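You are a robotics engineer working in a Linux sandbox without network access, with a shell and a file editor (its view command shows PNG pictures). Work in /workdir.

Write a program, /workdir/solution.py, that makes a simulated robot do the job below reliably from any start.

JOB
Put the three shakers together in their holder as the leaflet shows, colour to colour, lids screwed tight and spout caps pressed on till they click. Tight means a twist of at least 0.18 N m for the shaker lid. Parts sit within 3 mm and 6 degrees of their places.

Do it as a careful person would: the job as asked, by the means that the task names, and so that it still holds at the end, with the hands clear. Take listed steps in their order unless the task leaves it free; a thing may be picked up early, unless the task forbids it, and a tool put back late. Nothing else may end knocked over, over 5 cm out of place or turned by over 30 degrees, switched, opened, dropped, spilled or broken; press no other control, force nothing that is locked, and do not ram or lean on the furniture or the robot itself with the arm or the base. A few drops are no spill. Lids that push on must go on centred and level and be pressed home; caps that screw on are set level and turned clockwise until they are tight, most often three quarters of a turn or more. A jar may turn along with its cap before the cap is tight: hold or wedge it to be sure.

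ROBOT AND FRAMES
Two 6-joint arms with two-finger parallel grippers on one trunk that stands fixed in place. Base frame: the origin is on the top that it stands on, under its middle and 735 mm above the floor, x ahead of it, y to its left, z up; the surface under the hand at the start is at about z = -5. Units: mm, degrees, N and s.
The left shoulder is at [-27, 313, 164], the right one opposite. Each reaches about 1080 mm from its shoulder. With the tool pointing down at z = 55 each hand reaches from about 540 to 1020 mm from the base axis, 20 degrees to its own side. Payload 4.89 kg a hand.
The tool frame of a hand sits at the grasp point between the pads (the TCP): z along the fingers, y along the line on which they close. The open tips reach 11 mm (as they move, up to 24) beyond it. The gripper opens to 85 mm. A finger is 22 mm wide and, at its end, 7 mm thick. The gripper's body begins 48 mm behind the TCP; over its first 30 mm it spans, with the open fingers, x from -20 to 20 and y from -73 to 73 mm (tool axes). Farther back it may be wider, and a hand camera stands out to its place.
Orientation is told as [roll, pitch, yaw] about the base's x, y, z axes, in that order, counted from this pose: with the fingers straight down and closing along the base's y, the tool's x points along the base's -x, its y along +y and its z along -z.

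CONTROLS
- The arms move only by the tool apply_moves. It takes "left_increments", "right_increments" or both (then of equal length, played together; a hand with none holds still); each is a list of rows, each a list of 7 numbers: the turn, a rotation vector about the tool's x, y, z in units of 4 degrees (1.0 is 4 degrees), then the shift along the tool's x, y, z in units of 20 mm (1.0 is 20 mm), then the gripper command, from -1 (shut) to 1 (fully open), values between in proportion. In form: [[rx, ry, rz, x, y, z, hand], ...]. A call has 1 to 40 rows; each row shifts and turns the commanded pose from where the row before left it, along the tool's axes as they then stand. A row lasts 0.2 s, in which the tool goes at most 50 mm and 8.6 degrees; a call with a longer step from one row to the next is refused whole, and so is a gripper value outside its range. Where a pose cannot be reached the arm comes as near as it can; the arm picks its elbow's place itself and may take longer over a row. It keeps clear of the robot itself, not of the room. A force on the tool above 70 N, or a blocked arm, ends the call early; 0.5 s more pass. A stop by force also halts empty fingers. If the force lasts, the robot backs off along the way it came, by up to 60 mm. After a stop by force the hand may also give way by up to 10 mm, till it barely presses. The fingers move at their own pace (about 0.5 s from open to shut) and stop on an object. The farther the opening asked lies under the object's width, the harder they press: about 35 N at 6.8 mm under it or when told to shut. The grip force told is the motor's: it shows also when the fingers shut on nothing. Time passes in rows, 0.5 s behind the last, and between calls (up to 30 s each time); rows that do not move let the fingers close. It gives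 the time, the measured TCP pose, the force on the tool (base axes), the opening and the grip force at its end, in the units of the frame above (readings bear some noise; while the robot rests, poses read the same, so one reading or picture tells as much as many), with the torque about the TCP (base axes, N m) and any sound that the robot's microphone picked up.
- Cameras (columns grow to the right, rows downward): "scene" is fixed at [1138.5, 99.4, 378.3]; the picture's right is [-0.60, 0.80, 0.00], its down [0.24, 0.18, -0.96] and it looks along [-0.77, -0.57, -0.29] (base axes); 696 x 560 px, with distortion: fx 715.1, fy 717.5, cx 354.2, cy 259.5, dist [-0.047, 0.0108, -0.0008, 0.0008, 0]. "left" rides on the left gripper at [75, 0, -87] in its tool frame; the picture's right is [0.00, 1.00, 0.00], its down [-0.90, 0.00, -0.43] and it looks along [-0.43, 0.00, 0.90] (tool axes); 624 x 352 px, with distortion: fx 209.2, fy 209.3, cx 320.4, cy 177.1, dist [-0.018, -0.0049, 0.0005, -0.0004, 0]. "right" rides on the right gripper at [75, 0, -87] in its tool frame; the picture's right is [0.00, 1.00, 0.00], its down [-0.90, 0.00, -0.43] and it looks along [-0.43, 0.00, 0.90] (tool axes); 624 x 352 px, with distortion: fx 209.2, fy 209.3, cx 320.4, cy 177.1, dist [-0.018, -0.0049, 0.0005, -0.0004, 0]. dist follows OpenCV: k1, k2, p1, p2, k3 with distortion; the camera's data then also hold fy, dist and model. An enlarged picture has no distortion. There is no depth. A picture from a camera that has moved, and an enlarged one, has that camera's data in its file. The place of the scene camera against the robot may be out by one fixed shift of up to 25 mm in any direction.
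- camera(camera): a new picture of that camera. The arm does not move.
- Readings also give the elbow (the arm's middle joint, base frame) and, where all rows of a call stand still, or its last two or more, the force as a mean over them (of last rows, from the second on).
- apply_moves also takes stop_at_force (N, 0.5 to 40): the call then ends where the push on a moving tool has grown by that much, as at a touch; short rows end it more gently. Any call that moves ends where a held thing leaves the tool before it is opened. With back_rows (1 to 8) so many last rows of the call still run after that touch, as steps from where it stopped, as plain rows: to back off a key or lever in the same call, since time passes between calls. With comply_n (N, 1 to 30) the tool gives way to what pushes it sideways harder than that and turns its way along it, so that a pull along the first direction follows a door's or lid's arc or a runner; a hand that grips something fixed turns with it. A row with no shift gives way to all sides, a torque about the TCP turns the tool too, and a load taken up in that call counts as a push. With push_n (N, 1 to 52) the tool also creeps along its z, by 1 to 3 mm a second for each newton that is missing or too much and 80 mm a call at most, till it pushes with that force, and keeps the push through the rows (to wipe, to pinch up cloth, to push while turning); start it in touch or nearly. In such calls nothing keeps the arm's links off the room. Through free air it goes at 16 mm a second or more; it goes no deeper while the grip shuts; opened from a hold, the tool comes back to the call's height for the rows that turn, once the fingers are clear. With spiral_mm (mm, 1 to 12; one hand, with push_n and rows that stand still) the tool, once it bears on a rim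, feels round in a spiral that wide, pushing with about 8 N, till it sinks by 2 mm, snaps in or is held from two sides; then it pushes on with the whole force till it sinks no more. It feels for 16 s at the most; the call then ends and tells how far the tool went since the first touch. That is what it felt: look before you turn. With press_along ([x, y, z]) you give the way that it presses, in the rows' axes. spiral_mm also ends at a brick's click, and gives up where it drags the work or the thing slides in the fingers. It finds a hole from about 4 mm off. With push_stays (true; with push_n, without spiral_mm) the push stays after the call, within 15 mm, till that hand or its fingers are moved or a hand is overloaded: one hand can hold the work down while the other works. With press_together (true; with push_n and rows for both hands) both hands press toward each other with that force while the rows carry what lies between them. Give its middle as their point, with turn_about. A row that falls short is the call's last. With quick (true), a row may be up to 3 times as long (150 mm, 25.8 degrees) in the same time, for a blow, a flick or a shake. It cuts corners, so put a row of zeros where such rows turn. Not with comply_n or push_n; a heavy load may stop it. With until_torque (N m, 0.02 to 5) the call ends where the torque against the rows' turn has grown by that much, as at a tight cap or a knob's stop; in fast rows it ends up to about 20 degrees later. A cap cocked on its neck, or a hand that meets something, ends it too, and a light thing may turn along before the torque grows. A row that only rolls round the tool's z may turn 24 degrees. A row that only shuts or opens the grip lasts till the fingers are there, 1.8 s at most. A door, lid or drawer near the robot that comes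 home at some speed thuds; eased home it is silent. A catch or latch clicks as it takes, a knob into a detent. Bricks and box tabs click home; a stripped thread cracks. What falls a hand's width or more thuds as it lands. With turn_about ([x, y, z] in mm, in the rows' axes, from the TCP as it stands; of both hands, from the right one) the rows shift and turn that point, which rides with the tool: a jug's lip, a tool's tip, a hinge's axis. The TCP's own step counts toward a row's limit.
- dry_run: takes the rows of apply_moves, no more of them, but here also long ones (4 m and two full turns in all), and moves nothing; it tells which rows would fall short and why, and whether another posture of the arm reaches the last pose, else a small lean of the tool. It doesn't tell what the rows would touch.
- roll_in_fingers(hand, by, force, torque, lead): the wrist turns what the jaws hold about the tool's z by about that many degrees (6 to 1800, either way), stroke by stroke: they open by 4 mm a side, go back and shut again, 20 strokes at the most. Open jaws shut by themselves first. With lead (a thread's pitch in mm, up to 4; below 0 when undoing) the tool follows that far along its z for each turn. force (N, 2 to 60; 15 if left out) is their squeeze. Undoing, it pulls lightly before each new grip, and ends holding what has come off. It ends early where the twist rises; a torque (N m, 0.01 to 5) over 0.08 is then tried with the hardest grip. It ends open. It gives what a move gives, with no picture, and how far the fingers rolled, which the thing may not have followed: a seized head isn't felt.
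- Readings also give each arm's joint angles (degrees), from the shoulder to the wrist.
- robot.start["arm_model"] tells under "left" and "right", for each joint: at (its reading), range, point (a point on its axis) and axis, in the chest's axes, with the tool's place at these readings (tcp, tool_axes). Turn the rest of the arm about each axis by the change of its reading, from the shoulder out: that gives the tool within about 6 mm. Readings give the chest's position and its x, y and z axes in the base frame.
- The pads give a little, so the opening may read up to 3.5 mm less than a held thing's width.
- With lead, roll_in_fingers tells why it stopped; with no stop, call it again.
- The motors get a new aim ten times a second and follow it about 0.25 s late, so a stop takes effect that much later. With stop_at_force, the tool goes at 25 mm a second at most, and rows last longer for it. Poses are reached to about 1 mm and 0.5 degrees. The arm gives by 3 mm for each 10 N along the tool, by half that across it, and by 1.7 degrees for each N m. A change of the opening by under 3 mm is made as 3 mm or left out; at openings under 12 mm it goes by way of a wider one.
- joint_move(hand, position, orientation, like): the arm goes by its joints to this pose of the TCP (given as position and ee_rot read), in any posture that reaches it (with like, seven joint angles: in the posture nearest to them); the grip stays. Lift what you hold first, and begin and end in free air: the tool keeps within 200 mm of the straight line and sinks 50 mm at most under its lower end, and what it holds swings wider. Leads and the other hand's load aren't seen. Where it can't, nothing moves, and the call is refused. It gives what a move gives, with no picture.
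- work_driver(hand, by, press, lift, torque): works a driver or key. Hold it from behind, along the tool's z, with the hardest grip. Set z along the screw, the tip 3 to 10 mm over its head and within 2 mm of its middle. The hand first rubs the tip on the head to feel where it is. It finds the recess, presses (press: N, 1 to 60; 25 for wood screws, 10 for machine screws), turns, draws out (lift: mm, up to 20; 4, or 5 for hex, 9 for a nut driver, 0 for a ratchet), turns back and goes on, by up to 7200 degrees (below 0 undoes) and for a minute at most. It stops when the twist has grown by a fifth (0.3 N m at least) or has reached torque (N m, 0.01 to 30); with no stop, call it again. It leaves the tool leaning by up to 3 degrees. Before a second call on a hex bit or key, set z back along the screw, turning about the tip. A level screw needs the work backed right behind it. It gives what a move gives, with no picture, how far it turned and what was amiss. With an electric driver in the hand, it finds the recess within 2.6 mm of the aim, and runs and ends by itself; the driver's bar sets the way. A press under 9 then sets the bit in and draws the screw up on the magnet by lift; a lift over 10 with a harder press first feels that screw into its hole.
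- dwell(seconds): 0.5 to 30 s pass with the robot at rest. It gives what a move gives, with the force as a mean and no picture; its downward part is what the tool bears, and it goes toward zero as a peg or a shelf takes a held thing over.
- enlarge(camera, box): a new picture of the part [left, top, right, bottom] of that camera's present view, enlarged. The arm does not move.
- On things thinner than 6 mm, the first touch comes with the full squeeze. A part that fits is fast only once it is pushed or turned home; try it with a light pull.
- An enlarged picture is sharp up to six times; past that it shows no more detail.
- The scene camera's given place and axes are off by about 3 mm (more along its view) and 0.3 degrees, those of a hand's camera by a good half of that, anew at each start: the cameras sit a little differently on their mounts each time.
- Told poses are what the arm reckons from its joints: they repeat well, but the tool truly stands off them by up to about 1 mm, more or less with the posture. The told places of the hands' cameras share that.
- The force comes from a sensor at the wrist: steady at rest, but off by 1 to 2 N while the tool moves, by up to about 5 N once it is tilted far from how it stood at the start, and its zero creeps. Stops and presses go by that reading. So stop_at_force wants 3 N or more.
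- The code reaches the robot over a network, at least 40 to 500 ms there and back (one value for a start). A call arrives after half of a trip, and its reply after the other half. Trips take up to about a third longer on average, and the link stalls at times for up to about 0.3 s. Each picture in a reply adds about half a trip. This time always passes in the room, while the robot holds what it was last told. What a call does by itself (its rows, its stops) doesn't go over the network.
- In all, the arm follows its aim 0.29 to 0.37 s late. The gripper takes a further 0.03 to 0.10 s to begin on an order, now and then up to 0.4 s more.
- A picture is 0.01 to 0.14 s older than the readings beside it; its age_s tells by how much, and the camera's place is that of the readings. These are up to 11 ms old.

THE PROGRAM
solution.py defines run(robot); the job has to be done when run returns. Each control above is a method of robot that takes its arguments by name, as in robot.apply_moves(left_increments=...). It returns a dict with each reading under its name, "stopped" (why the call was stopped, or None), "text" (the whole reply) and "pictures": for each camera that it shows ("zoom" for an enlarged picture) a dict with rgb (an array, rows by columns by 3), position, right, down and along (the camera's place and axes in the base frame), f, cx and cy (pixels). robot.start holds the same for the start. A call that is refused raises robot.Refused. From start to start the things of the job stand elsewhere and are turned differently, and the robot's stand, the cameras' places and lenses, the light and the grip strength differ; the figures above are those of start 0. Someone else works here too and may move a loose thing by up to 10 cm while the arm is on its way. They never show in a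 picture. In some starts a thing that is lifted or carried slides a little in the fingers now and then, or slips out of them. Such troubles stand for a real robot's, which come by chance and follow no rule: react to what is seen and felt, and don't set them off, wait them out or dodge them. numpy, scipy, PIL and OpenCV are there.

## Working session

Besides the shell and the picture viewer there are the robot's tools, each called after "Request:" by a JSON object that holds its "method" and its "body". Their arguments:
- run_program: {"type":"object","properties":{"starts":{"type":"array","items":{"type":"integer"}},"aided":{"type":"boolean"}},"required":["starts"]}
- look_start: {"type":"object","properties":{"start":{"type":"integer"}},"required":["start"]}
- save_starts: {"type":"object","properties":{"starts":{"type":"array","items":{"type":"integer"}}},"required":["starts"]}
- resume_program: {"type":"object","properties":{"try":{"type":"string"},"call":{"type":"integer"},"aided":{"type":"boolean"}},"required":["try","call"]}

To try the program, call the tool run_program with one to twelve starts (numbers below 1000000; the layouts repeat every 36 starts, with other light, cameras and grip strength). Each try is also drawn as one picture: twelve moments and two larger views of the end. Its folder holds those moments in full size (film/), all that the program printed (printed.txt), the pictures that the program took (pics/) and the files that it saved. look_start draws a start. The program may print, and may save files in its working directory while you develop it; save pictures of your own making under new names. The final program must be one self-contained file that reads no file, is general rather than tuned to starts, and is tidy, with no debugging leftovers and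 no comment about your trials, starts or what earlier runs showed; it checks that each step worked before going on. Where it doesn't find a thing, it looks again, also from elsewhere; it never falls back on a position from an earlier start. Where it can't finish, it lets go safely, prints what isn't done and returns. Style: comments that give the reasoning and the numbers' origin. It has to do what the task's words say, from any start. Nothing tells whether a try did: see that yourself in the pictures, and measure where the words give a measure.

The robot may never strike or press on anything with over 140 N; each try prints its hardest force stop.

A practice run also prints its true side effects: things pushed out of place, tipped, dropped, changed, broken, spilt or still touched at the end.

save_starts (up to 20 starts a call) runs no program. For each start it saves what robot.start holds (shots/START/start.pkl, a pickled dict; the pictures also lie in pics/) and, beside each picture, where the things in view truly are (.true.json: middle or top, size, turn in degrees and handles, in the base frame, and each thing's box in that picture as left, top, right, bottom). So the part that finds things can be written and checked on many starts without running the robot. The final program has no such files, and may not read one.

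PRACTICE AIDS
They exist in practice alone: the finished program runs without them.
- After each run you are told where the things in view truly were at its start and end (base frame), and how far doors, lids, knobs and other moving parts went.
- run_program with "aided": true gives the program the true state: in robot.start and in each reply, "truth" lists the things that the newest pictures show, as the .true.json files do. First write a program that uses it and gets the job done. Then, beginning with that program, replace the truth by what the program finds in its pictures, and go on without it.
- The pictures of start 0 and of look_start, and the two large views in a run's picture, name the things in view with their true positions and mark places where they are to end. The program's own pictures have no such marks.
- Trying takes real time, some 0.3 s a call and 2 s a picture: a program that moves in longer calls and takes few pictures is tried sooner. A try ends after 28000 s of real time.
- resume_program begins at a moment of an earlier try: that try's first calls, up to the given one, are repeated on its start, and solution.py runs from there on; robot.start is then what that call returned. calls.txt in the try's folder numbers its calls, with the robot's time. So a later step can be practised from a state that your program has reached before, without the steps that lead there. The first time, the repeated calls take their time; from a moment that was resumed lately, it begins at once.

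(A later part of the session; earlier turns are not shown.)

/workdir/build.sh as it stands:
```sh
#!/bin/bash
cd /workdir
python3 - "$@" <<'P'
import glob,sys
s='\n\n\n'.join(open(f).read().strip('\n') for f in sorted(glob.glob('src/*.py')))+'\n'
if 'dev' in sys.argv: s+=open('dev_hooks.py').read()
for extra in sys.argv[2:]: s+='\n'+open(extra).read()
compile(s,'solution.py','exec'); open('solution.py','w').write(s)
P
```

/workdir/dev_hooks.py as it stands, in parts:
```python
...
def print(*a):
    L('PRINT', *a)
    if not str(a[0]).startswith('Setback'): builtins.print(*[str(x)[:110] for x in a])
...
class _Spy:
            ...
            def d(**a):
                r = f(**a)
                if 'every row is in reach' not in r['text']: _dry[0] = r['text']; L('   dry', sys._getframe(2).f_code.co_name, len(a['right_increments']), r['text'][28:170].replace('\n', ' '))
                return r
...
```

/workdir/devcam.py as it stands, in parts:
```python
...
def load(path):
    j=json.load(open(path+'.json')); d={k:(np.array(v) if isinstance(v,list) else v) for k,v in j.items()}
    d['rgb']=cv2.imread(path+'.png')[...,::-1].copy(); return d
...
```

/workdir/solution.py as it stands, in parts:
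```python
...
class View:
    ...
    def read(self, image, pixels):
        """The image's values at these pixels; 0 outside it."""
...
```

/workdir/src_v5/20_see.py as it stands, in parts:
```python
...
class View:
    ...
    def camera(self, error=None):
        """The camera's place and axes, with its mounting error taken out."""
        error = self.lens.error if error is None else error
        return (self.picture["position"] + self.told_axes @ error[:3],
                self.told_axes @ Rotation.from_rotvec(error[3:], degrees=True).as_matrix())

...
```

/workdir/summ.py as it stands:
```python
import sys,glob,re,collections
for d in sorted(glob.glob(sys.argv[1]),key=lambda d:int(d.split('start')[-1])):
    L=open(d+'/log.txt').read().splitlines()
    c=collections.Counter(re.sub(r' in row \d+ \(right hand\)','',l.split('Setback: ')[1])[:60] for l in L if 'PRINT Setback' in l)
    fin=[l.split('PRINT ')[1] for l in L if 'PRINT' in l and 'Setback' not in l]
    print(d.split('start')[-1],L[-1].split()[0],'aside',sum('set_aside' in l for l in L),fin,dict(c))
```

```bash
cd /workdir && rm -rf src_v5 && cp -r src src_v5 && python3 summ.py 'runs/028*' | cut -c1-260; grep -l -E "leant|blocked" runs/028*/log.txt; for d in runs/028*; do echo -n "$(basename $d | cut -c5-): travel-rejects $(grep -c 'dry travel' $d/log.txt) drags $(grep -c ' drag ' $d/log.txt); "; done; echo; grep -h "SETBACK" runs/028*/log.txt | cut -c1-120
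echo "final twists:"; python3 - <<'E'
import glob,re
tw=[]
for f in sorted(glob.glob('/workdir/runs/028*/log.txt')):
    cur=None
    for l in open(f):
        if re.match(r'\s*[\d.]+ screw',l): cur=[]; tw.append(cur)
        elif re.match(r'\s*[\d.]+ (pick|press|check_sh|recover)',l): cur=None
        m=re.search(r'Tz (-?[\d.]+)',l)
        if m and cur is not None: cur.append(float(m[1]))
print([max(t) for t in tw])
E
```

```text
109 903.4 aside 2 ['All three shakers are put together.'] {}
112 855.6 aside 0 ['All three shakers are put together.'] {}
113 927.3 aside 1 ['All three shakers are put together.'] {'the blue cap is not where it was': 1, 'the blue bottle is not where it was': 1}
115 907.5 aside 2 ['All three shakers are put together.'] {}
116 827.9 aside 1 ['All three shakers are put together.'] {}
120 833.4 aside 2 ['All three shakers are put together.'] {}
127 1002.9 aside 2 ['All three shakers are put together.'] {'the red cap is not where it was': 1}
132 854.5 aside 2 ['All three shakers are put together.'] {}
133 1117.0 aside 3 ['All three shakers are put together.'] {}
134 875.8 aside 1 ['All three shakers are put together.'] {}
136 887.8 aside 0 ['All three shakers are put together.'] {}
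140 936.7 aside 5 ['All three shakers are put together.'] {}
start109: travel-rejects 1 drags 0; start112: travel-rejects 0 drags 0; start113: travel-rejects 0 drags 0; start115: travel-rejects 0 drags 0; start116: travel-rejects 0 drags 0; start120: travel-rejects 0 drags 0; start127: travel-rejects 0 drags 0; start132: travel-rejects 0 drags 0; start133: travel-rejects 2 drags 0; start134: travel-rejects 0 drags 0; start136: travel-rejects 0 drags 0; start140: travel-rejects 0 drags 0; 
 119.4 SETBACK in pick the blue cap is not where it was
 262.5 SETBACK in pick the blue bottle is not where it was
 763.1 SETBACK in pick the red cap is not where it was
final twists:
[0.53, 0.52, 0.46, 0.49, 0.56, 0.47, 0.64, 0.45, 0.6, 0.51, 0.43, 0.42, 0.45, 0.36, 0.38, 0.54, 0.4, 0.42, 0.56, 0.5, 0.51, 0.44, 0.55, 0.54, 0.39, 0.5, 0.39, 0.36, 0.37, 0.39, 0.39, 0.42, 0.36, 0.46, 0.57, 0.51]
```

```bash
cd /workdir && ./build.sh && python3 - <<'E'
import ast,re,collections
s=open('solution.py').read(); t=ast.parse(s)
print('lines',s.count('\n'),'long',[i+1 for i,l in enumerate(s.split('\n')) if len(l)>100])
words=collections.Counter(re.findall(r'[A-Za-z_]\w*',s))
names=set()
for n in ast.walk(t):
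    if isinstance(n,(ast.FunctionDef,ast.ClassDef)): names.add(n.name)
    if isinstance(n,(ast.Import,ast.ImportFrom)): names|={a.asname or a.name for a in n.names}
    if isinstance(n,ast.Name) and isinstance(n.ctx,ast.Store): names.add(n.id)
    if isinstance(n,ast.Attribute) and isinstance(n.ctx,ast.Store): names.add(n.attr)
    if isinstance(n,ast.arg): names.add(n.arg)
print('once',[n for n in names if words[n]<2])
# locals that are never read
for f in ast.walk(t):
    if isinstance(f,ast.FunctionDef):
        st={n.id for n in ast.walk(f) if isinstance(n,ast.Name) and isinstance(n.ctx,ast.Store)}|{a.arg for a in f.args.args}
        ld={n.id for n in ast.walk(f) if isinstance(n,ast.Name) and isinstance(n.ctx,ast.Load)}
        if st-ld-{'_','self'}: print(f.name,st-ld-{'_','self'})
E
grep -n -i -E "open\(|pickle|truth|debug|trial|earlier|run [0-9]|start [0-9]|layout|TODO|print\(" solution.py | cut -c1-140; sed -n '/^def posture/,/^def allowed/p' solution.py
```

```text
lines 1984 long []
once ['run', '__str__']
find_leaflet {'row'}
best_of {'row'}
713:        trials = [nudged(guess, freedoms, amounts + 0.01 * one) for one in np.eye(len(amounts))]
722:                                           for t in trials]) / (0.01 * scale))
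818:def spout_is_open(view, lid):
1058:        best, most, trial = pose, -np.inf, within_reach(pose)
1059:        while trial and trial.at[2] < 450 and most < MARGIN:
1060:            room = self.room_for(trial, gap, held)
1062:                best, most = trial, room
1063:            trial = trial.moved(Z * np.clip(MARGIN + 1 - room, 5, 40))
1565:            return None if spout_is_open(view, self.world.stacks[colour][2]) else part
1965:                print(f"Setback: {why}")
1982:            print(f"Stopped: {why}")
1984:    print("Not done: " + "; ".join(undone) if undone else "All three shakers are put together.")
def posture(pose):
    """How the arm stands at this pose; None out of reach."""
    across, _, tool = pose.axes.T
    centre = pose.at - WRIST_TO_TCP * tool
    radius = length((centre - SHOULDER)[:2])
    if radius < ASIDE + 10:
        return None
    pan = bearing(centre - SHOULDER) - np.degrees(np.arcsin(ASIDE / radius))
    side = heading(pan + 90)
    link = np.cross(tool, side) / length(np.cross(tool, side))
    bend = centre - WRIST_LINK * link
    span = bend - ASIDE * side - SHOULDER
    # Folded further than 160 the arm meets itself; stretched it is 817 long
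    if not 160 < length(span) < 803:
        return None
    along = (UPPER_ARM ** 2 - FOREARM ** 2 + length(span) ** 2) / (2 * length(span))
    way = span / length(span)
    elbow = SHOULDER + way * along + np.cross(way, side) * np.sqrt(UPPER_ARM ** 2 - along ** 2)
    # Near the shoulder the elbow (radius 60) folds back toward the wall, farthest with the
    # forearm level. Higher poses count as level, for the hand has to come down from them.
    rear = elbow if elbow[2] > bend[2] else SHOULDER + span - FOREARM * heading(pan)
    if rear[0] - 60 < REAR_WALL + 10:
        return None
    tubes = [(elbow, SHOULDER + span, 44, 9), (SHOULDER + span - 20 * side, bend, 44, 4),
             (bend - 20 * link, centre, 42, 4), (centre - 20 * tool, centre + 40 * tool, 42, 2)]
    balls = [np.linspace([*a, r], [*b, r], count) for a, b, r, count in tubes]
    wrist = np.degrees(np.arctan2(np.cross(link, across) @ -tool, -link @ across))
    return Posture(np.vstack(balls), pan, pan - pose.yaw + wrap(wrist - pan + pose.yaw))


def within_reach(pose):
    """The pose, raised or lowered as little as needed to be reached; None if that fails."""
    for shift in sorted(range(-450, 261, 10), key=abs):
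        if posture(pose.moved(Z * shift)) is not None:
            return pose.moved(Z * shift)
    return None


def allowed(pose, least_pan):
```

```bash
cd /workdir; md5sum solution.py; grep -c "DEV HOOKS" solution.py
```

```text
9c0d769a67b0f8db2f07ea781fd0e85e  solution.py
0
```

Request:
{"method": "run_program", "body": {"starts": [216,230,232,234,237,238,218,219,226,227,239,243]}}

```text
start 216: the program ran to its end; ended at 830 s after 537 calls; force stops 0; side effects: none; picture: runs/029_start216/film.png
truly, at the start (base frame, mm): shaker bottle middle [300.0, -550.0, 55.0], turned 122.0 degrees; mixing cage middle [360.0, -320.0, 12.0], turned -168.0 degrees; shaker bottle middle [503.0, -293.0, 55.0], turned 82.0 degrees; mixing cage middle [555.0, -377.0, 12.0], turned 172.0 degrees; shaker bottle middle [273.0, -235.0, 55.0], turned -76.0 degrees; mixing cage middle [412.0, -395.0, 12.0], turned -5.0 degrees; shaker lid middle [739.0, -541.0, 13.0], turned 70.0 degrees; spout cap middle [694.0, -277.0, 5.0], turned 10.0 degrees; shaker lid middle [284.0, -400.0, 13.0], turned 70.0 degrees; spout cap middle [651.0, -357.0, 5.0], turned 43.0 degrees; shaker lid middle [727.0, -429.0, 13.0], turned 167.0 degrees; spout cap middle [317.0, -471.0, 5.0], turned 137.0 degrees; leaflet middle [504.0, -717.0, 128.0], turned -176.0 degrees
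truly, at the end (base frame, mm): shaker bottle middle [603.0, -500.0, 61.0], turned 88.0 degrees; mixing cage middle [428.0, -499.0, 120.0], turned -168.0 degrees; shaker bottle middle [515.0, -500.0, 61.0], turned -2.0 degrees; shaker bottle middle [427.0, -500.0, 61.0], turned -92.0 degrees; mixing cage middle [604.0, -499.0, 120.0], turned -10.0 degrees; shaker lid middle [603.0, -500.0, 126.0], turned -130.0 degrees; spout cap middle [603.0, -500.0, 138.0], turned 9.0 degrees; shaker lid middle [515.0, -500.0, 125.0], turned -118.0 degrees; spout cap middle [515.0, -500.0, 138.0], turned 42.0 degrees; shaker lid middle [427.0, -500.0, 125.0], turned -47.0 degrees; spout cap middle [427.0, -500.0, 138.0], turned 138.0 degrees; leaflet middle [504.0, -717.0, 128.0], turned -176.0 degrees; whisk middle [853.0, -525.0, 59.0], turned -180.0 degrees
All three shakers are put together.

start 230: the program ran to its end; ended at 981 s after 658 calls; force stops 0; side effects: none; picture: runs/029_start230/film.png
truly, at the start (base frame, mm): shaker bottle middle [300.0, -273.0, 55.0], turned 53.0 degrees; mixing cage middle [554.0, -327.0, 12.0], turned 107.0 degrees; shaker bottle middle [729.0, -547.0, 55.0], turned 99.0 degrees; mixing cage middle [699.0, -320.0, 12.0], turned 2.0 degrees; shaker bottle middle [309.0, -562.0, 55.0], turned 82.0 degrees; mixing cage middle [421.0, -366.0, 12.0], turned 42.0 degrees; shaker lid middle [799.0, -442.0, 13.0], turned 95.0 degrees; spout cap middle [504.0, -559.0, 5.0], turned -43.0 degrees; shaker lid middle [374.0, -457.0, 13.0], turned -162.0 degrees; spout cap middle [659.0, -555.0, 5.0], turned 165.0 degrees; shaker lid middle [666.0, -408.0, 13.0], turned 52.0 degrees; spout cap middle [490.0, -424.0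, 5.0], turned -66.0 degrees; leaflet middle [589.0, -730.0, 128.0], turned -169.0 degrees
truly, at the end (base frame, mm): shaker bottle middle [653.0, -500.0, 61.0], turned 88.0 degrees; mixing cage middle [477.0, -500.0, 120.0], turned 102.0 degrees; shaker bottle middle [565.0, -500.0, 61.0], turned 178.0 degrees; mixing cage middle [565.0, -499.0, 120.0], turned 0.0 degrees; shaker bottle middle [477.0, -500.0, 61.0], turned 88.0 degrees; mixing cage middle [653.0, -500.0, 120.0], turned 39.0 degrees; shaker lid middle [653.0, -500.0, 126.0], turned -119.0 degrees; spout cap middle [653.0, -500.0, 138.0], turned -51.0 degrees; shaker lid middle [565.0, -500.0, 126.0], turned 13.0 degrees; spout cap middle [565.0, -500.0, 138.0], turned 162.0 degrees; shaker lid middle [477.0, -500.0, 126.0], turned -119.0 degrees; spout cap middle [477.0, -500.0, 138.0], turned -65.0 degrees; leaflet middle [589.0, -730.0, 128.0], turned -169.0 degrees; whisk middle [903.0, -525.0, 59.0], turned -180.0 degrees; post sleeve middle [903.0, -475.0, 60.0], turned -180.0 degrees
Setback: a move was stopped in row 27 (right hand): the held thing left the tool
All three shakers are put together.

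start 232: the program ran to its end; ended at 1059 s after 714 calls; force stops 0; side effects: none; picture: runs/029_start232/film.png
truly, at the start (base frame, mm): shaker bottle middle [352.0, -263.0, 55.0], turned 91.0 degrees; mixing cage middle [598.0, -344.0, 12.0], turned 124.0 degrees; shaker bottle middle [797.0, -551.0, 55.0], turned -89.0 degrees; mixing cage middle [710.0, -347.0, 12.0], turned 133.0 degrees; shaker bottle middle [387.0, -419.0, 55.0], turned -59.0 degrees; mixing cage middle [458.0, -307.0, 12.0], turned -117.0 degrees; shaker lid middle [822.0, -283.0, 13.0], turned -41.0 degrees; spout cap middle [525.0, -262.0, 5.0], turned 58.0 degrees; shaker lid middle [345.0, -506.0, 13.0], turned -87.0 degrees; spout cap middle [629.0, -431.0, 5.0], turned 161.0 degrees; shaker lid middle [751.0, -463.0, 13.0], turned 172.0 degrees; spout cap middle [663.0, -562.0, 5.0], turned 123.0 degrees; leaflet middle [605.0, -719.0, 128.0], turned -175.0 degrees; whisk middle [903.0, -525.0, 59.0], turned -180.0 degrees
truly, at the end (base frame, mm): shaker bottle middle [653.0, -500.0, 61.0], turned -2.0 degrees; mixing cage middle [478.0, -500.0, 120.0], turned 123.0 degrees; shaker bottle middle [565.0, -500.0, 61.0], turned -2.0 degrees; mixing cage middle [566.0, -499.0, 120.0], turned 131.0 degrees; shaker bottle middle [477.0, -500.0, 61.0], turned -92.0 degrees; mixing cage middle [654.0, -499.0, 120.0], turned -118.0 degrees; shaker lid middle [653.0, -500.0, 125.0], turned 115.0 degrees; spout cap middle [653.0, -500.0, 138.0], turned 59.0 degrees; shaker lid middle [565.0, -500.0, 125.0], turned 85.0 degrees; spout cap middle [565.0, -500.0, 138.0], turned 161.0 degrees; shaker lid middle [477.0, -500.0, 125.0], turned -14.0 degrees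; spout cap middle [477.0, -500.0, 138.0], turned 141.0 degrees; leaflet middle [605.0, -719.0, 128.0], turned -175.0 degrees; whisk middle [903.0, -525.0, 59.0], turned -180.0 degrees
Setback: a move was stopped in row 18 (right hand): the held thing left the tool
All three shakers are put together.

start 234: the program ran to its end; ended at 1066 s after 689 calls; force stops 0; side effects: none; picture: runs/029_start234/film.png
truly, at the start (base frame, mm): shaker bottle middle [339.0, -552.0, 55.0], turned -8.0 degrees; mixing cage middle [372.0, -330.0, 12.0], turned 158.0 degrees; shaker bottle middle [534.0, -340.0, 55.0], turned -100.0 degrees; mixing cage middle [614.0, -376.0, 12.0], turned 99.0 degrees; shaker bottle middle [262.0, -613.0, 55.0], turned -9.0 degrees; mixing cage middle [317.0, -409.0, 12.0], turned -94.0 degrees; shaker lid middle [792.0, -412.0, 13.0], turned -29.0 degrees; spout cap middle [557.0, -411.0, 5.0], turned -163.0 degrees; shaker lid middle [293.0, -245.0, 13.0], turned -99.0 degrees; spout cap middle [695.0, -414.0, 5.0], turned 35.0 degrees; shaker lid middle [714.0, -543.0, 13.0], turned -95.0 degrees; spout cap middle [454.0, -422.0, 5.0], turned 94.0 degrees; leaflet middle [527.0, -742.0, 128.0], turned 173.0 degrees
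truly, at the end (base frame, mm): shaker bottle middle [603.0, -500.0, 61.0], turned -2.0 degrees; mixing cage middle [428.0, -501.0, 120.0], turned 153.0 degrees; shaker bottle middle [515.0, -500.0, 61.0], turned 178.0 degrees; mixing cage middle [515.0, -499.0, 120.0], turned 87.0 degrees; shaker bottle middle [427.0, -500.0, 61.0], turned -92.0 degrees; mixing cage middle [603.0, -499.0, 120.0], turned -98.0 degrees; shaker lid middle [603.0, -500.0, 126.0], turned 136.0 degrees; spout cap middle [603.0, -500.0, 138.0], turned -163.0 degrees; shaker lid middle [515.0, -500.0, 125.0], turned 74.0 degrees; spout cap middle [515.0, -500.0, 138.0], turned 34.0 degrees; shaker lid middle [427.0, -500.0, 126.0], turned 95.0 degrees; spout cap middle [427.0, -500.0, 138.0], turned 94.0 degrees; leaflet middle [527.0, -742.0, 128.0], turned 173.0 degrees; whisk middle [853.0, -525.0, 59.0], turned -180.0 degrees; post sleeve middle [853.0, -475.0, 60.0], turned -180.0 degrees
Setback: the red lid does not show in the fingers as it was taken
Setback: the green cap is not where it was
All three shakers are put together.

start 237: the program ran to its end; ended at 803 s after 584 calls; force stops 0; side effects: none; picture: runs/029_start237/film.png
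truly, at the start (base frame, mm): shaker bottle middle [288.0, -478.0, 55.0], turned 52.0 degrees; mixing cage middle [463.0, -397.0, 12.0], turned 63.0 degrees; shaker bottle middle [765.0, -631.0, 55.0], turned -149.0 degrees; mixing cage middle [745.0, -532.0, 12.0], turned -70.0 degrees; shaker bottle middle [308.0, -284.0, 55.0], turned -106.0 degrees; mixing cage middle [598.0, -385.0, 12.0], turned 98.0 degrees; shaker lid middle [750.0, -365.0, 13.0], turned -171.0 degrees; spout cap middle [385.0, -280.0, 5.0], turned -42.0 degrees; shaker lid middle [372.0, -378.0, 13.0], turned -36.0 degrees; spout cap middle [612.0, -245.0, 5.0], turned -123.0 degrees; shaker lid middle [818.0, -244.0, 13.0], turned -14.0 degrees; spout cap middle [273.0, -407.0, 5.0], turned -74.0 degrees; leaflet middle [447.0, -668.0, 128.0], turned 172.0 degrees
truly, at the end (base frame, mm): shaker bottle middle [603.0, -500.0, 61.0], turned 88.0 degrees; mixing cage middle [604.0, -500.0, 120.0], turned 60.0 degrees; shaker bottle middle [516.0, -500.0, 61.0], turned -91.0 degrees; shaker bottle middle [427.0, -500.0, 61.0], turned -92.0 degrees; mixing cage middle [516.0, -500.0, 120.0], turned 96.0 degrees; shaker lid middle [603.0, -500.0, 125.0], turned 4.0 degrees; spout cap middle [603.0, -500.0, 138.0], turned -42.0 degrees; shaker lid middle [516.0, -500.0, 126.0], turned 118.0 degrees; spout cap middle [516.0, -500.0, 138.0], turned -123.0 degrees; shaker lid middle [427.0, -500.0, 126.0], turned 163.0 degrees; spout cap middle [427.0, -500.0, 138.0], turned -74.0 degrees; leaflet middle [447.0, -668.0, 128.0], turned 172.0 degrees; whisk middle [853.0, -525.0, 59.0], turned -180.0 degrees; post sleeve middle [853.0, -475.0, 60.0], turned -180.0 degrees
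Setback: the green lid is not where it was
All three shakers are put together.

start 238: the program ran to its end; ended at 979 s after 578 calls; force stops 0; side effects: none; picture: runs/029_start238/film.png
truly, at the start (base frame, mm): shaker bottle middle [528.0, -411.0, 55.0], turned 167.0 degrees; mixing cage middle [573.0, -334.0, 12.0], turned -144.0 degrees; shaker bottle middle [782.0, -456.0, 55.0], turned 0.0 degrees; mixing cage middle [652.0, -331.0, 12.0], turned 150.0 degrees; shaker bottle middle [372.0, -313.0, 55.0], turned -104.0 degrees; mixing cage middle [397.0, -594.0, 12.0], turned 89.0 degrees; shaker lid middle [737.0, -570.0, 13.0], turned 0.0 degrees; spout cap middle [704.0, -432.0, 5.0], turned -77.0 degrees; shaker lid middle [335.0, -431.0, 13.0], turned -113.0 degrees; spout cap middle [636.0, -393.0, 5.0], turned 78.0 degrees; shaker lid middle [835.0, -248.0, 13.0], turned 141.0 degrees; spout cap middle [492.0, -595.0, 5.0], turned 84.0 degrees; leaflet middle [466.0, -730.0, 128.0], turned -179.0 degrees
truly, at the end (base frame, mm): shaker bottle middle [653.0, -501.0, 61.0], turned 179.0 degrees; mixing cage middle [476.0, -501.0, 120.0], turned -147.0 degrees; shaker bottle middle [565.0, -500.0, 61.0], turned -92.0 degrees; mixing cage middle [565.0, -499.0, 120.0], turned 149.0 degrees; shaker bottle middle [477.0, -500.0, 61.0], turned -92.0 degrees; mixing cage middle [654.0, -501.0, 120.0], turned 87.0 degrees; shaker lid middle [653.0, -501.0, 125.0], turned 144.0 degrees; spout cap middle [653.0, -501.0, 138.0], turned -77.0 degrees; shaker lid middle [565.0, -500.0, 125.0], turned 57.0 degrees; spout cap middle [565.0, -500.0, 138.0], turned 78.0 degrees; shaker lid middle [477.0, -500.0, 126.0],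 turned -15.0 degrees; spout cap middle [477.0, -500.0, 138.0], turned 55.0 degrees; leaflet middle [466.0, -730.0, 128.0], turned -179.0 degrees; whisk middle [903.0, -525.0, 59.0], turned -180.0 degrees; post sleeve middle [903.0, -475.0, 60.0], turned -180.0 degrees
All three shakers are put together.

start 218: the program ran to its end; ended at 902 s after 574 calls; force stops 0; side effects: none; picture: runs/029_start218/film.png
truly, at the start (base frame, mm): shaker bottle middle [300.0, -645.0, 55.0], turned 20.0 degrees; mixing cage middle [350.0, -356.0, 12.0], turned -41.0 degrees; shaker bottle middle [792.0, -505.0, 55.0], turned 157.0 degrees; mixing cage middle [472.0, -620.0, 12.0], turned 91.0 degrees; shaker bottle middle [295.0, -560.0, 55.0], turned 176.0 degrees; mixing cage middle [350.0, -452.0, 12.0], turned -99.0 degrees; shaker lid middle [867.0, -393.0, 13.0], turned -47.0 degrees; spout cap middle [665.0, -386.0, 5.0], turned -119.0 degrees; shaker lid middle [616.0, -471.0, 13.0], turned -27.0 degrees; spout cap middle [717.0, -355.0, 5.0], turned -5.0 degrees; shaker lid middle [555.0, -298.0, 13.0], turned 117.0 degrees; spout cap middle [689.0, -446.0, 5.0], turned 58.0 degrees
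truly, at the end (base frame, mm): shaker bottle middle [653.0, -550.0, 61.0], turned -2.0 degrees; mixing cage middle [566.0, -550.0, 120.0], turned -44.0 degrees; shaker bottle middle [565.0, -550.0, 61.0], turned 88.0 degrees; mixing cage middle [478.0, -549.0, 120.0], turned 123.0 degrees; shaker bottle middle [477.0, -550.0, 61.0], turned 178.0 degrees; mixing cage middle [653.0, -550.0, 120.0], turned -102.0 degrees; shaker lid middle [653.0, -550.0, 125.0], turned 154.0 degrees; spout cap middle [653.0, -550.0, 138.0], turned -119.0 degrees; shaker lid middle [565.0, -550.0, 126.0], turned 125.0 degrees; spout cap middle [565.0, -550.0, 138.0], turned -5.0 degrees; shaker lid middle [477.0, -550.0, 125.0], turned -72.0 degrees; spout cap middle [477.0, -550.0, 138.0], turned 58.0 degrees; leaflet middle [604.0, -788.0, 128.0], turned 172.0 degrees; whisk middle [903.0, -575.0, 59.0], turned -180.0 degrees
All three shakers are put together.

start 219: the program ran to its end; ended at 847 s after 590 calls; force stops 0; side effects: none; picture: runs/029_start219/film.png
truly, at the start (base frame, mm): shaker bottle middle [337.0, -555.0, 55.0], turned -60.0 degrees; mixing cage middle [847.0, -370.0, 12.0], turned -127.0 degrees; shaker bottle middle [824.0, -631.0, 55.0], turned -74.0 degrees; mixing cage middle [759.0, -458.0, 12.0], turned -167.0 degrees; shaker bottle middle [343.0, -454.0, 55.0], turned 36.0 degrees; mixing cage middle [551.0, -612.0, 12.0], turned -102.0 degrees; shaker lid middle [878.0, -497.0, 13.0], turned -24.0 degrees; spout cap middle [506.0, -481.0, 5.0], turned 164.0 degrees; shaker lid middle [612.0, -340.0, 13.0], turned 46.0 degrees; spout cap middle [682.0, -401.0, 5.0], turned -86.0 degrees; shaker lid middle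 [659.0, -471.0, 13.0], turned 94.0 degrees; spout cap middle [489.0, -645.0, 5.0], turned -88.0 degrees; leaflet middle [568.0, -797.0, 128.0], turned -176.0 degrees
truly, at the end (base frame, mm): shaker bottle middle [703.0, -550.0, 61.0], turned -2.0 degrees; shaker bottle middle [615.0, -550.0, 61.0], turned -2.0 degrees; mixing cage middle [615.0, -551.0, 120.0], turned -167.0 degrees; shaker bottle middle [527.0, -550.0, 61.0], turned -2.0 degrees; mixing cage middle [702.0, -550.0, 120.0], turned -105.0 degrees; shaker lid middle [703.0, -550.0, 126.0], turned 151.0 degrees; spout cap middle [703.0, -550.0, 138.0], turned 164.0 degrees; shaker lid middle [615.0, -550.0, 125.0], turned -139.0 degrees; spout cap middle [615.0, -550.0, 138.0], turned -86.0 degrees; shaker lid middle [527.0, -550.0, 126.0], turned -76.0 degrees; spout cap middle [527.0, -550.0, 138.0], turned -89.0 degrees; leaflet middle [568.0, -797.0, 128.0], turned -176.0 degrees; whisk middle [953.0, -575.0, 59.0], turned -180.0 degrees
All three shakers are put together.

start 226: the program ran to its end; ended at 1124 s after 668 calls; force stops 0; side effects: none; picture: runs/029_start226/film.png
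truly, at the start (base frame, mm): shaker bottle middle [316.0, -603.0, 55.0], turned -91.0 degrees; mixing cage middle [786.0, -421.0, 12.0], turned -60.0 degrees; shaker bottle middle [789.0, -642.0, 55.0], turned -89.0 degrees; mixing cage middle [690.0, -409.0, 12.0], turned 18.0 degrees; shaker bottle middle [306.0, -487.0, 55.0], turned -73.0 degrees; mixing cage middle [405.0, -618.0, 12.0], turned 105.0 degrees; shaker lid middle [543.0, -436.0, 13.0], turned 154.0 degrees; spout cap middle [625.0, -324.0, 5.0], turned -17.0 degrees; shaker lid middle [317.0, -342.0, 13.0], turned -50.0 degrees; spout cap middle [715.0, -283.0, 5.0], turned 104.0 degrees; shaker lid middle [734.0, -550.0, 13.0], turned -173.0 degrees; spout cap middle [438.0, -363.0, 5.0], turned 91.0 degrees; leaflet middle [518.0, -764.0, 128.0], turned 178.0 degrees; whisk middle [853.0, -575.0, 59.0], turned -180.0 degrees; post sleeve middle [853.0, -525.0, 60.0], turned -180.0 degrees; post sleeve middle [853.0, -475.0, 60.0], turned -180.0 degrees
truly, at the end (base frame, mm): shaker bottle middle [603.0, -550.0, 61.0], turned -92.0 degrees; mixing cage middle [515.0, -550.0, 120.0], turned -64.0 degrees; shaker bottle middle [515.0, -550.0, 61.0], turned -2.0 degrees; mixing cage middle [603.0, -551.0, 120.0], turned 13.0 degrees; shaker bottle middle [428.0, -549.0, 61.0], turned -180.0 degrees; mixing cage middle [428.0, -549.0, 120.0], turned 105.0 degrees; shaker lid middle [603.0, -550.0, 126.0], turned -45.0 degrees; spout cap middle [603.0, -550.0, 138.0], turned -17.0 degrees; shaker lid middle [515.0, -550.0, 126.0], turned 125.0 degrees; spout cap middle [515.0, -550.0, 138.0], turned 104.0 degrees; shaker lid middle [428.0, -549.0, 126.0], turned 5.0 degrees; spout cap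 middle [428.0, -549.0, 138.0], turned 91.0 degrees; leaflet middle [518.0, -764.0, 128.0], turned 178.0 degrees; whisk middle [853.0, -575.0, 59.0], turned -180.0 degrees
Setback: a move was stopped in row 6 (right hand): the held thing left the tool
All three shakers are put together.

start 227: the program ran to its end; ended at 811 s after 520 calls; force stops 0; side effects: none; picture: runs/029_start227/film.png
truly, at the start (base frame, mm): shaker bottle middle [381.0, -548.0, 55.0], turned -176.0 degrees; mixing cage middle [843.0, -450.0, 12.0], turned -90.0 degrees; shaker bottle middle [551.0, -270.0, 55.0], turned 149.0 degrees; mixing cage middle [772.0, -447.0, 12.0], turned 13.0 degrees; shaker bottle middle [333.0, -464.0, 55.0], turned 99.0 degrees; mixing cage middle [355.0, -382.0, 12.0], turned -75.0 degrees; shaker lid middle [842.0, -305.0, 13.0], turned 132.0 degrees; spout cap middle [500.0, -387.0, 5.0], turned 78.0 degrees; shaker lid middle [370.0, -302.0, 13.0], turned 163.0 degrees; spout cap middle [721.0, -362.0, 5.0], turned -88.0 degrees; shaker lid middle [734.0, -556.0, 13.0], turned 13.0 degrees; spout cap middle [623.0, -402.0, 5.0], turned -67.0 degrees; leaflet middle [581.0, -721.0, 128.0], turned -177.0 degrees
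truly, at the end (base frame, mm): shaker bottle middle [654.0, -500.0, 61.0], turned 179.0 degrees; shaker bottle middle [565.0, -500.0, 61.0], turned 89.0 degrees; mixing cage middle [564.0, -499.0, 120.0], turned 13.0 degrees; shaker bottle middle [477.0, -500.0, 61.0], turned 88.0 degrees; mixing cage middle [654.0, -500.0, 120.0], turned -72.0 degrees; shaker lid middle [654.0, -500.0, 125.0], turned -78.0 degrees; spout cap middle [654.0, -500.0, 138.0], turned 78.0 degrees; shaker lid middle [565.0, -500.0, 126.0], turned -20.0 degrees; spout cap middle [565.0, -500.0, 138.0], turned -88.0 degrees; shaker lid middle [477.0, -500.0, 125.0], turned -172.0 degrees; spout cap middle [477.0, -500.0, 138.0], turned -66.0 degrees; leaflet middle [581.0, -721.0, 128.0], turned -177.0 degrees; whisk middle [903.0, -525.0, 59.0], turned -180.0 degrees
All three shakers are put together.

start 239: the program ran to its end; ended at 809 s after 547 calls; force stops 0; side effects: none; picture: runs/029_start239/film.png
truly, at the start (base frame, mm): shaker bottle middle [395.0, -569.0, 55.0], turned -3.0 degrees; mixing cage middle [357.0, -442.0, 12.0], turned -33.0 degrees; shaker bottle middle [640.0, -279.0, 55.0], turned -103.0 degrees; mixing cage middle [662.0, -365.0, 12.0], turned -70.0 degrees; shaker bottle middle [317.0, -293.0, 55.0], turned -92.0 degrees; mixing cage middle [464.0, -412.0, 12.0], turned 60.0 degrees; shaker lid middle [731.0, -450.0, 13.0], turned 41.0 degrees; spout cap middle [442.0, -298.0, 5.0], turned 9.0 degrees; shaker lid middle [290.0, -546.0, 13.0], turned 155.0 degrees; spout cap middle [759.0, -377.0, 5.0], turned 21.0 degrees; shaker lid middle [748.0, -551.0, 13.0], turned 161.0 degrees; spout cap middle [604.0, -566.0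, 5.0], turned -24.0 degrees; leaflet middle [558.0, -749.0, 128.0], turned 178.0 degrees
truly, at the end (base frame, mm): shaker bottle middle [603.0, -500.0, 61.0], turned -2.0 degrees; mixing cage middle [603.0, -500.0, 120.0], turned -36.0 degrees; shaker bottle middle [515.0, -500.0, 61.0], turned 178.0 degrees; mixing cage middle [515.0, -500.0, 120.0], turned -73.0 degrees; shaker bottle middle [428.0, -500.0, 61.0], turned -91.0 degrees; mixing cage middle [427.0, -500.0, 120.0], turned 62.0 degrees; shaker lid middle [603.0, -500.0, 126.0], turned -115.0 degrees; spout cap middle [603.0, -500.0, 138.0], turned 10.0 degrees; shaker lid middle [515.0, -500.0, 126.0], turned -29.0 degrees; spout cap middle [515.0, -500.0, 138.0], turned 21.0 degrees; shaker lid middle [428.0, -500.0, 125.0], turned 5.0 degrees; spout cap middle [428.0, -500.0, 138.0], turned -54.0 degrees; leaflet middle [558.0, -749.0, 128.0], turned 178.0 degrees
All three shakers are put together.

start 243: the program ran to its end; ended at 1006 s after 568 calls; force stops 0; side effects: none; picture: runs/029_start243/film.png
truly, at the start (base frame, mm): shaker bottle middle [368.0, -431.0, 55.0], turned -109.0 degrees; mixing cage middle [375.0, -532.0, 12.0], turned 167.0 degrees; shaker bottle middle [888.0, -589.0, 55.0], turned -172.0 degrees; mixing cage middle [807.0, -518.0, 12.0], turned -141.0 degrees; shaker bottle middle [552.0, -264.0, 55.0], turned -40.0 degrees; mixing cage middle [484.0, -621.0, 12.0], turned 91.0 degrees; shaker lid middle [812.0, -320.0, 13.0], turned 142.0 degrees; spout cap middle [703.0, -431.0, 5.0], turned 152.0 degrees; shaker lid middle [484.0, -443.0, 13.0], turned -85.0 degrees; spout cap middle [606.0, -414.0, 5.0], turned -44.0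 degrees; shaker lid middle [806.0, -406.0, 13.0], turned 166.0 degrees; spout cap middle [627.0, -613.0, 5.0], turned -116.0 degrees; leaflet middle [651.0, -776.0, 128.0], turned -179.0 degrees
truly, at the end (base frame, mm): shaker bottle middle [703.0, -550.0, 61.0], turned -92.0 degrees; shaker bottle middle [615.0, -550.0, 61.0], turned 178.0 degrees; mixing cage middle [616.0, -549.0, 120.0], turned -137.0 degrees; shaker bottle middle [528.0, -550.0, 61.0], turned -1.0 degrees; mixing cage middle [704.0, -550.0, 120.0], turned 88.0 degrees; shaker lid middle [703.0, -550.0, 125.0], turned -63.0 degrees; spout cap middle [703.0, -550.0, 138.0], turned 151.0 degrees; shaker lid middle [615.0, -550.0, 125.0], turned 85.0 degrees; spout cap middle [615.0, -550.0, 138.0], turned -44.0 degrees; shaker lid middle [528.0, -550.0, 125.0], turned -36.0 degrees; spout cap middle [528.0, -550.0, 138.0], turned -116.0 degrees; leaflet middle [651.0, -776.0, 128.0], turned -179.0 degrees; whisk middle [953.0, -575.0, 59.0], turned -180.0 degrees; post sleeve middle [953.0, -525.0, 60.0], turned -180.0 degrees
All three shakers are put together.
```

```bash
cd /workdir; cat > fin.py <<'E'
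import sys,glob,json,cv2,numpy as np
run=sys.argv[1]; tiles=[]
for d in sorted(glob.glob(f'runs/{run}_start*')):
    # pictures taken from over the three pockets: the check after each leaflet step
    pics=[]
    for f in sorted(glob.glob(d+'/pics/*_zoom.json'),key=lambda f:int(f.split('/')[-1].split('_')[0])):
        j=json.load(open(f)); pics.append((f[:-4]+'png',np.array(j['position'])))
    im=cv2.imread(d+'/film.png'); end=im[640:980,760:1240] if False else im[620:980,640:1280]
    t=cv2.resize(end,(320,180),interpolation=cv2.INTER_AREA)
    s=cv2.imread(sorted(glob.glob(d+'/film/*.png'))[-1]); s=cv2.resize(s,(int(s.shape[1]*260/s.shape[0]),260),interpolation=cv2.INTER_AREA)
    s=cv2.resize(s[50:230],(320,180)); cv2.putText(s,d.split('start')[1],(4,16),0,.55,(255,255,255),2); tiles.append(s)
cv2.imwrite('view/fin.png',np.vstack([np.hstack(tiles[i:i+4]) for i in range(0,len(tiles),4)]))
E
python3 fin.py 029
python3 - <<'E'
import glob,json,cv2,numpy as np
rows=[]
for s in (216,237,219,227,243):
    d=f'/workdir/runs/029_start{s}'
    fs=sorted(glob.glob(d+'/pics/*_zoom.json'),key=lambda f:int(f.split('/')[-1].split('_')[0]))
    P=np.array([json.load(open(f))['position'] for f in fs])
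    # the check of the shakers looks from 200 over each pocket with the camera 75 in front
    chk=[i for i in range(len(fs)) if abs(P[i,2]-288)<2.5 and min(abs(P[i,1]+425),abs(P[i,1]+475))<3]
    best={}
    for i in chk:
        im=cv2.imread(fs[i][:-4]+'png'); h,w=im.shape[:2]; c=im[h//2-30:h//2+30,w//2-30:w//2+30].reshape(-1,3).mean(0)
        k=round((P[i,0]-P[chk,0].min())/88); sc=c.min()/c.max()
        if sc>best.get(k,(0,))[0]: best[k]=(sc,im)
    r=np.vstack([cv2.resize(best[k][1],(178,100),interpolation=cv2.INTER_AREA) for k in sorted(best)]); cv2.putText(r,str(s),(4,16),0,.55,(255,255,255),2); rows.append(r)
cv2.imwrite('/workdir/view/cages.png',np.hstack(rows))
E
```

```text
(no output)
```

View /workdir/view/fin.png

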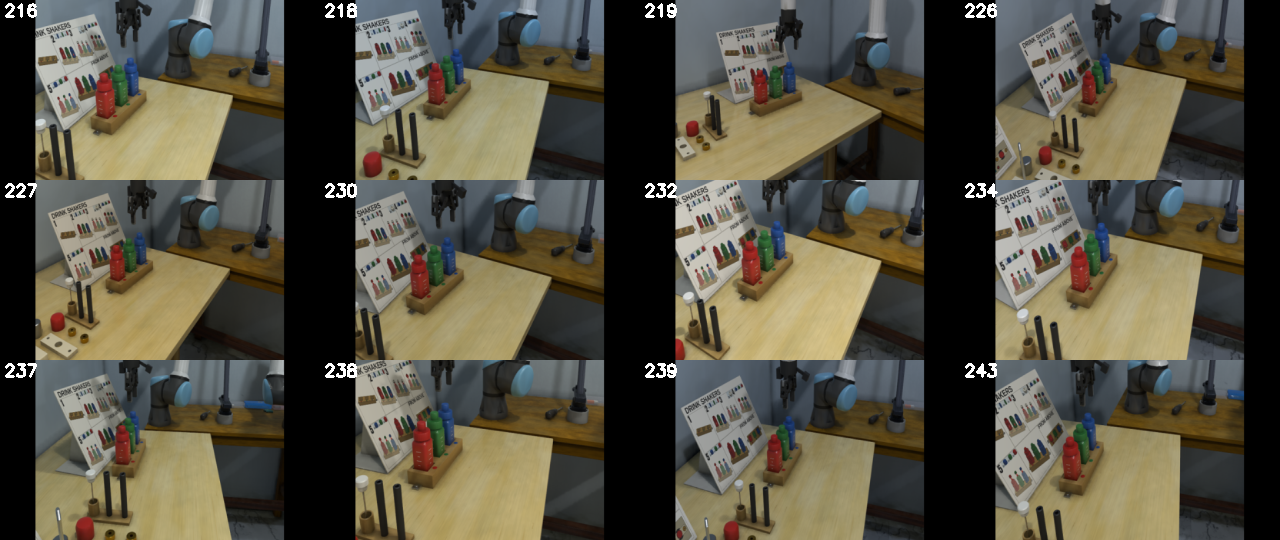

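View /workdir/view/cages.png

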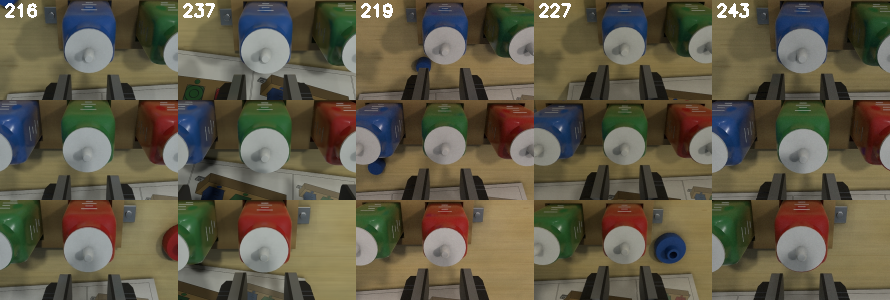

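```bash
cd /workdir; md5sum solution.py
```

```text
9c0d769a67b0f8db2f07ea781fd0e85e  solution.py
```

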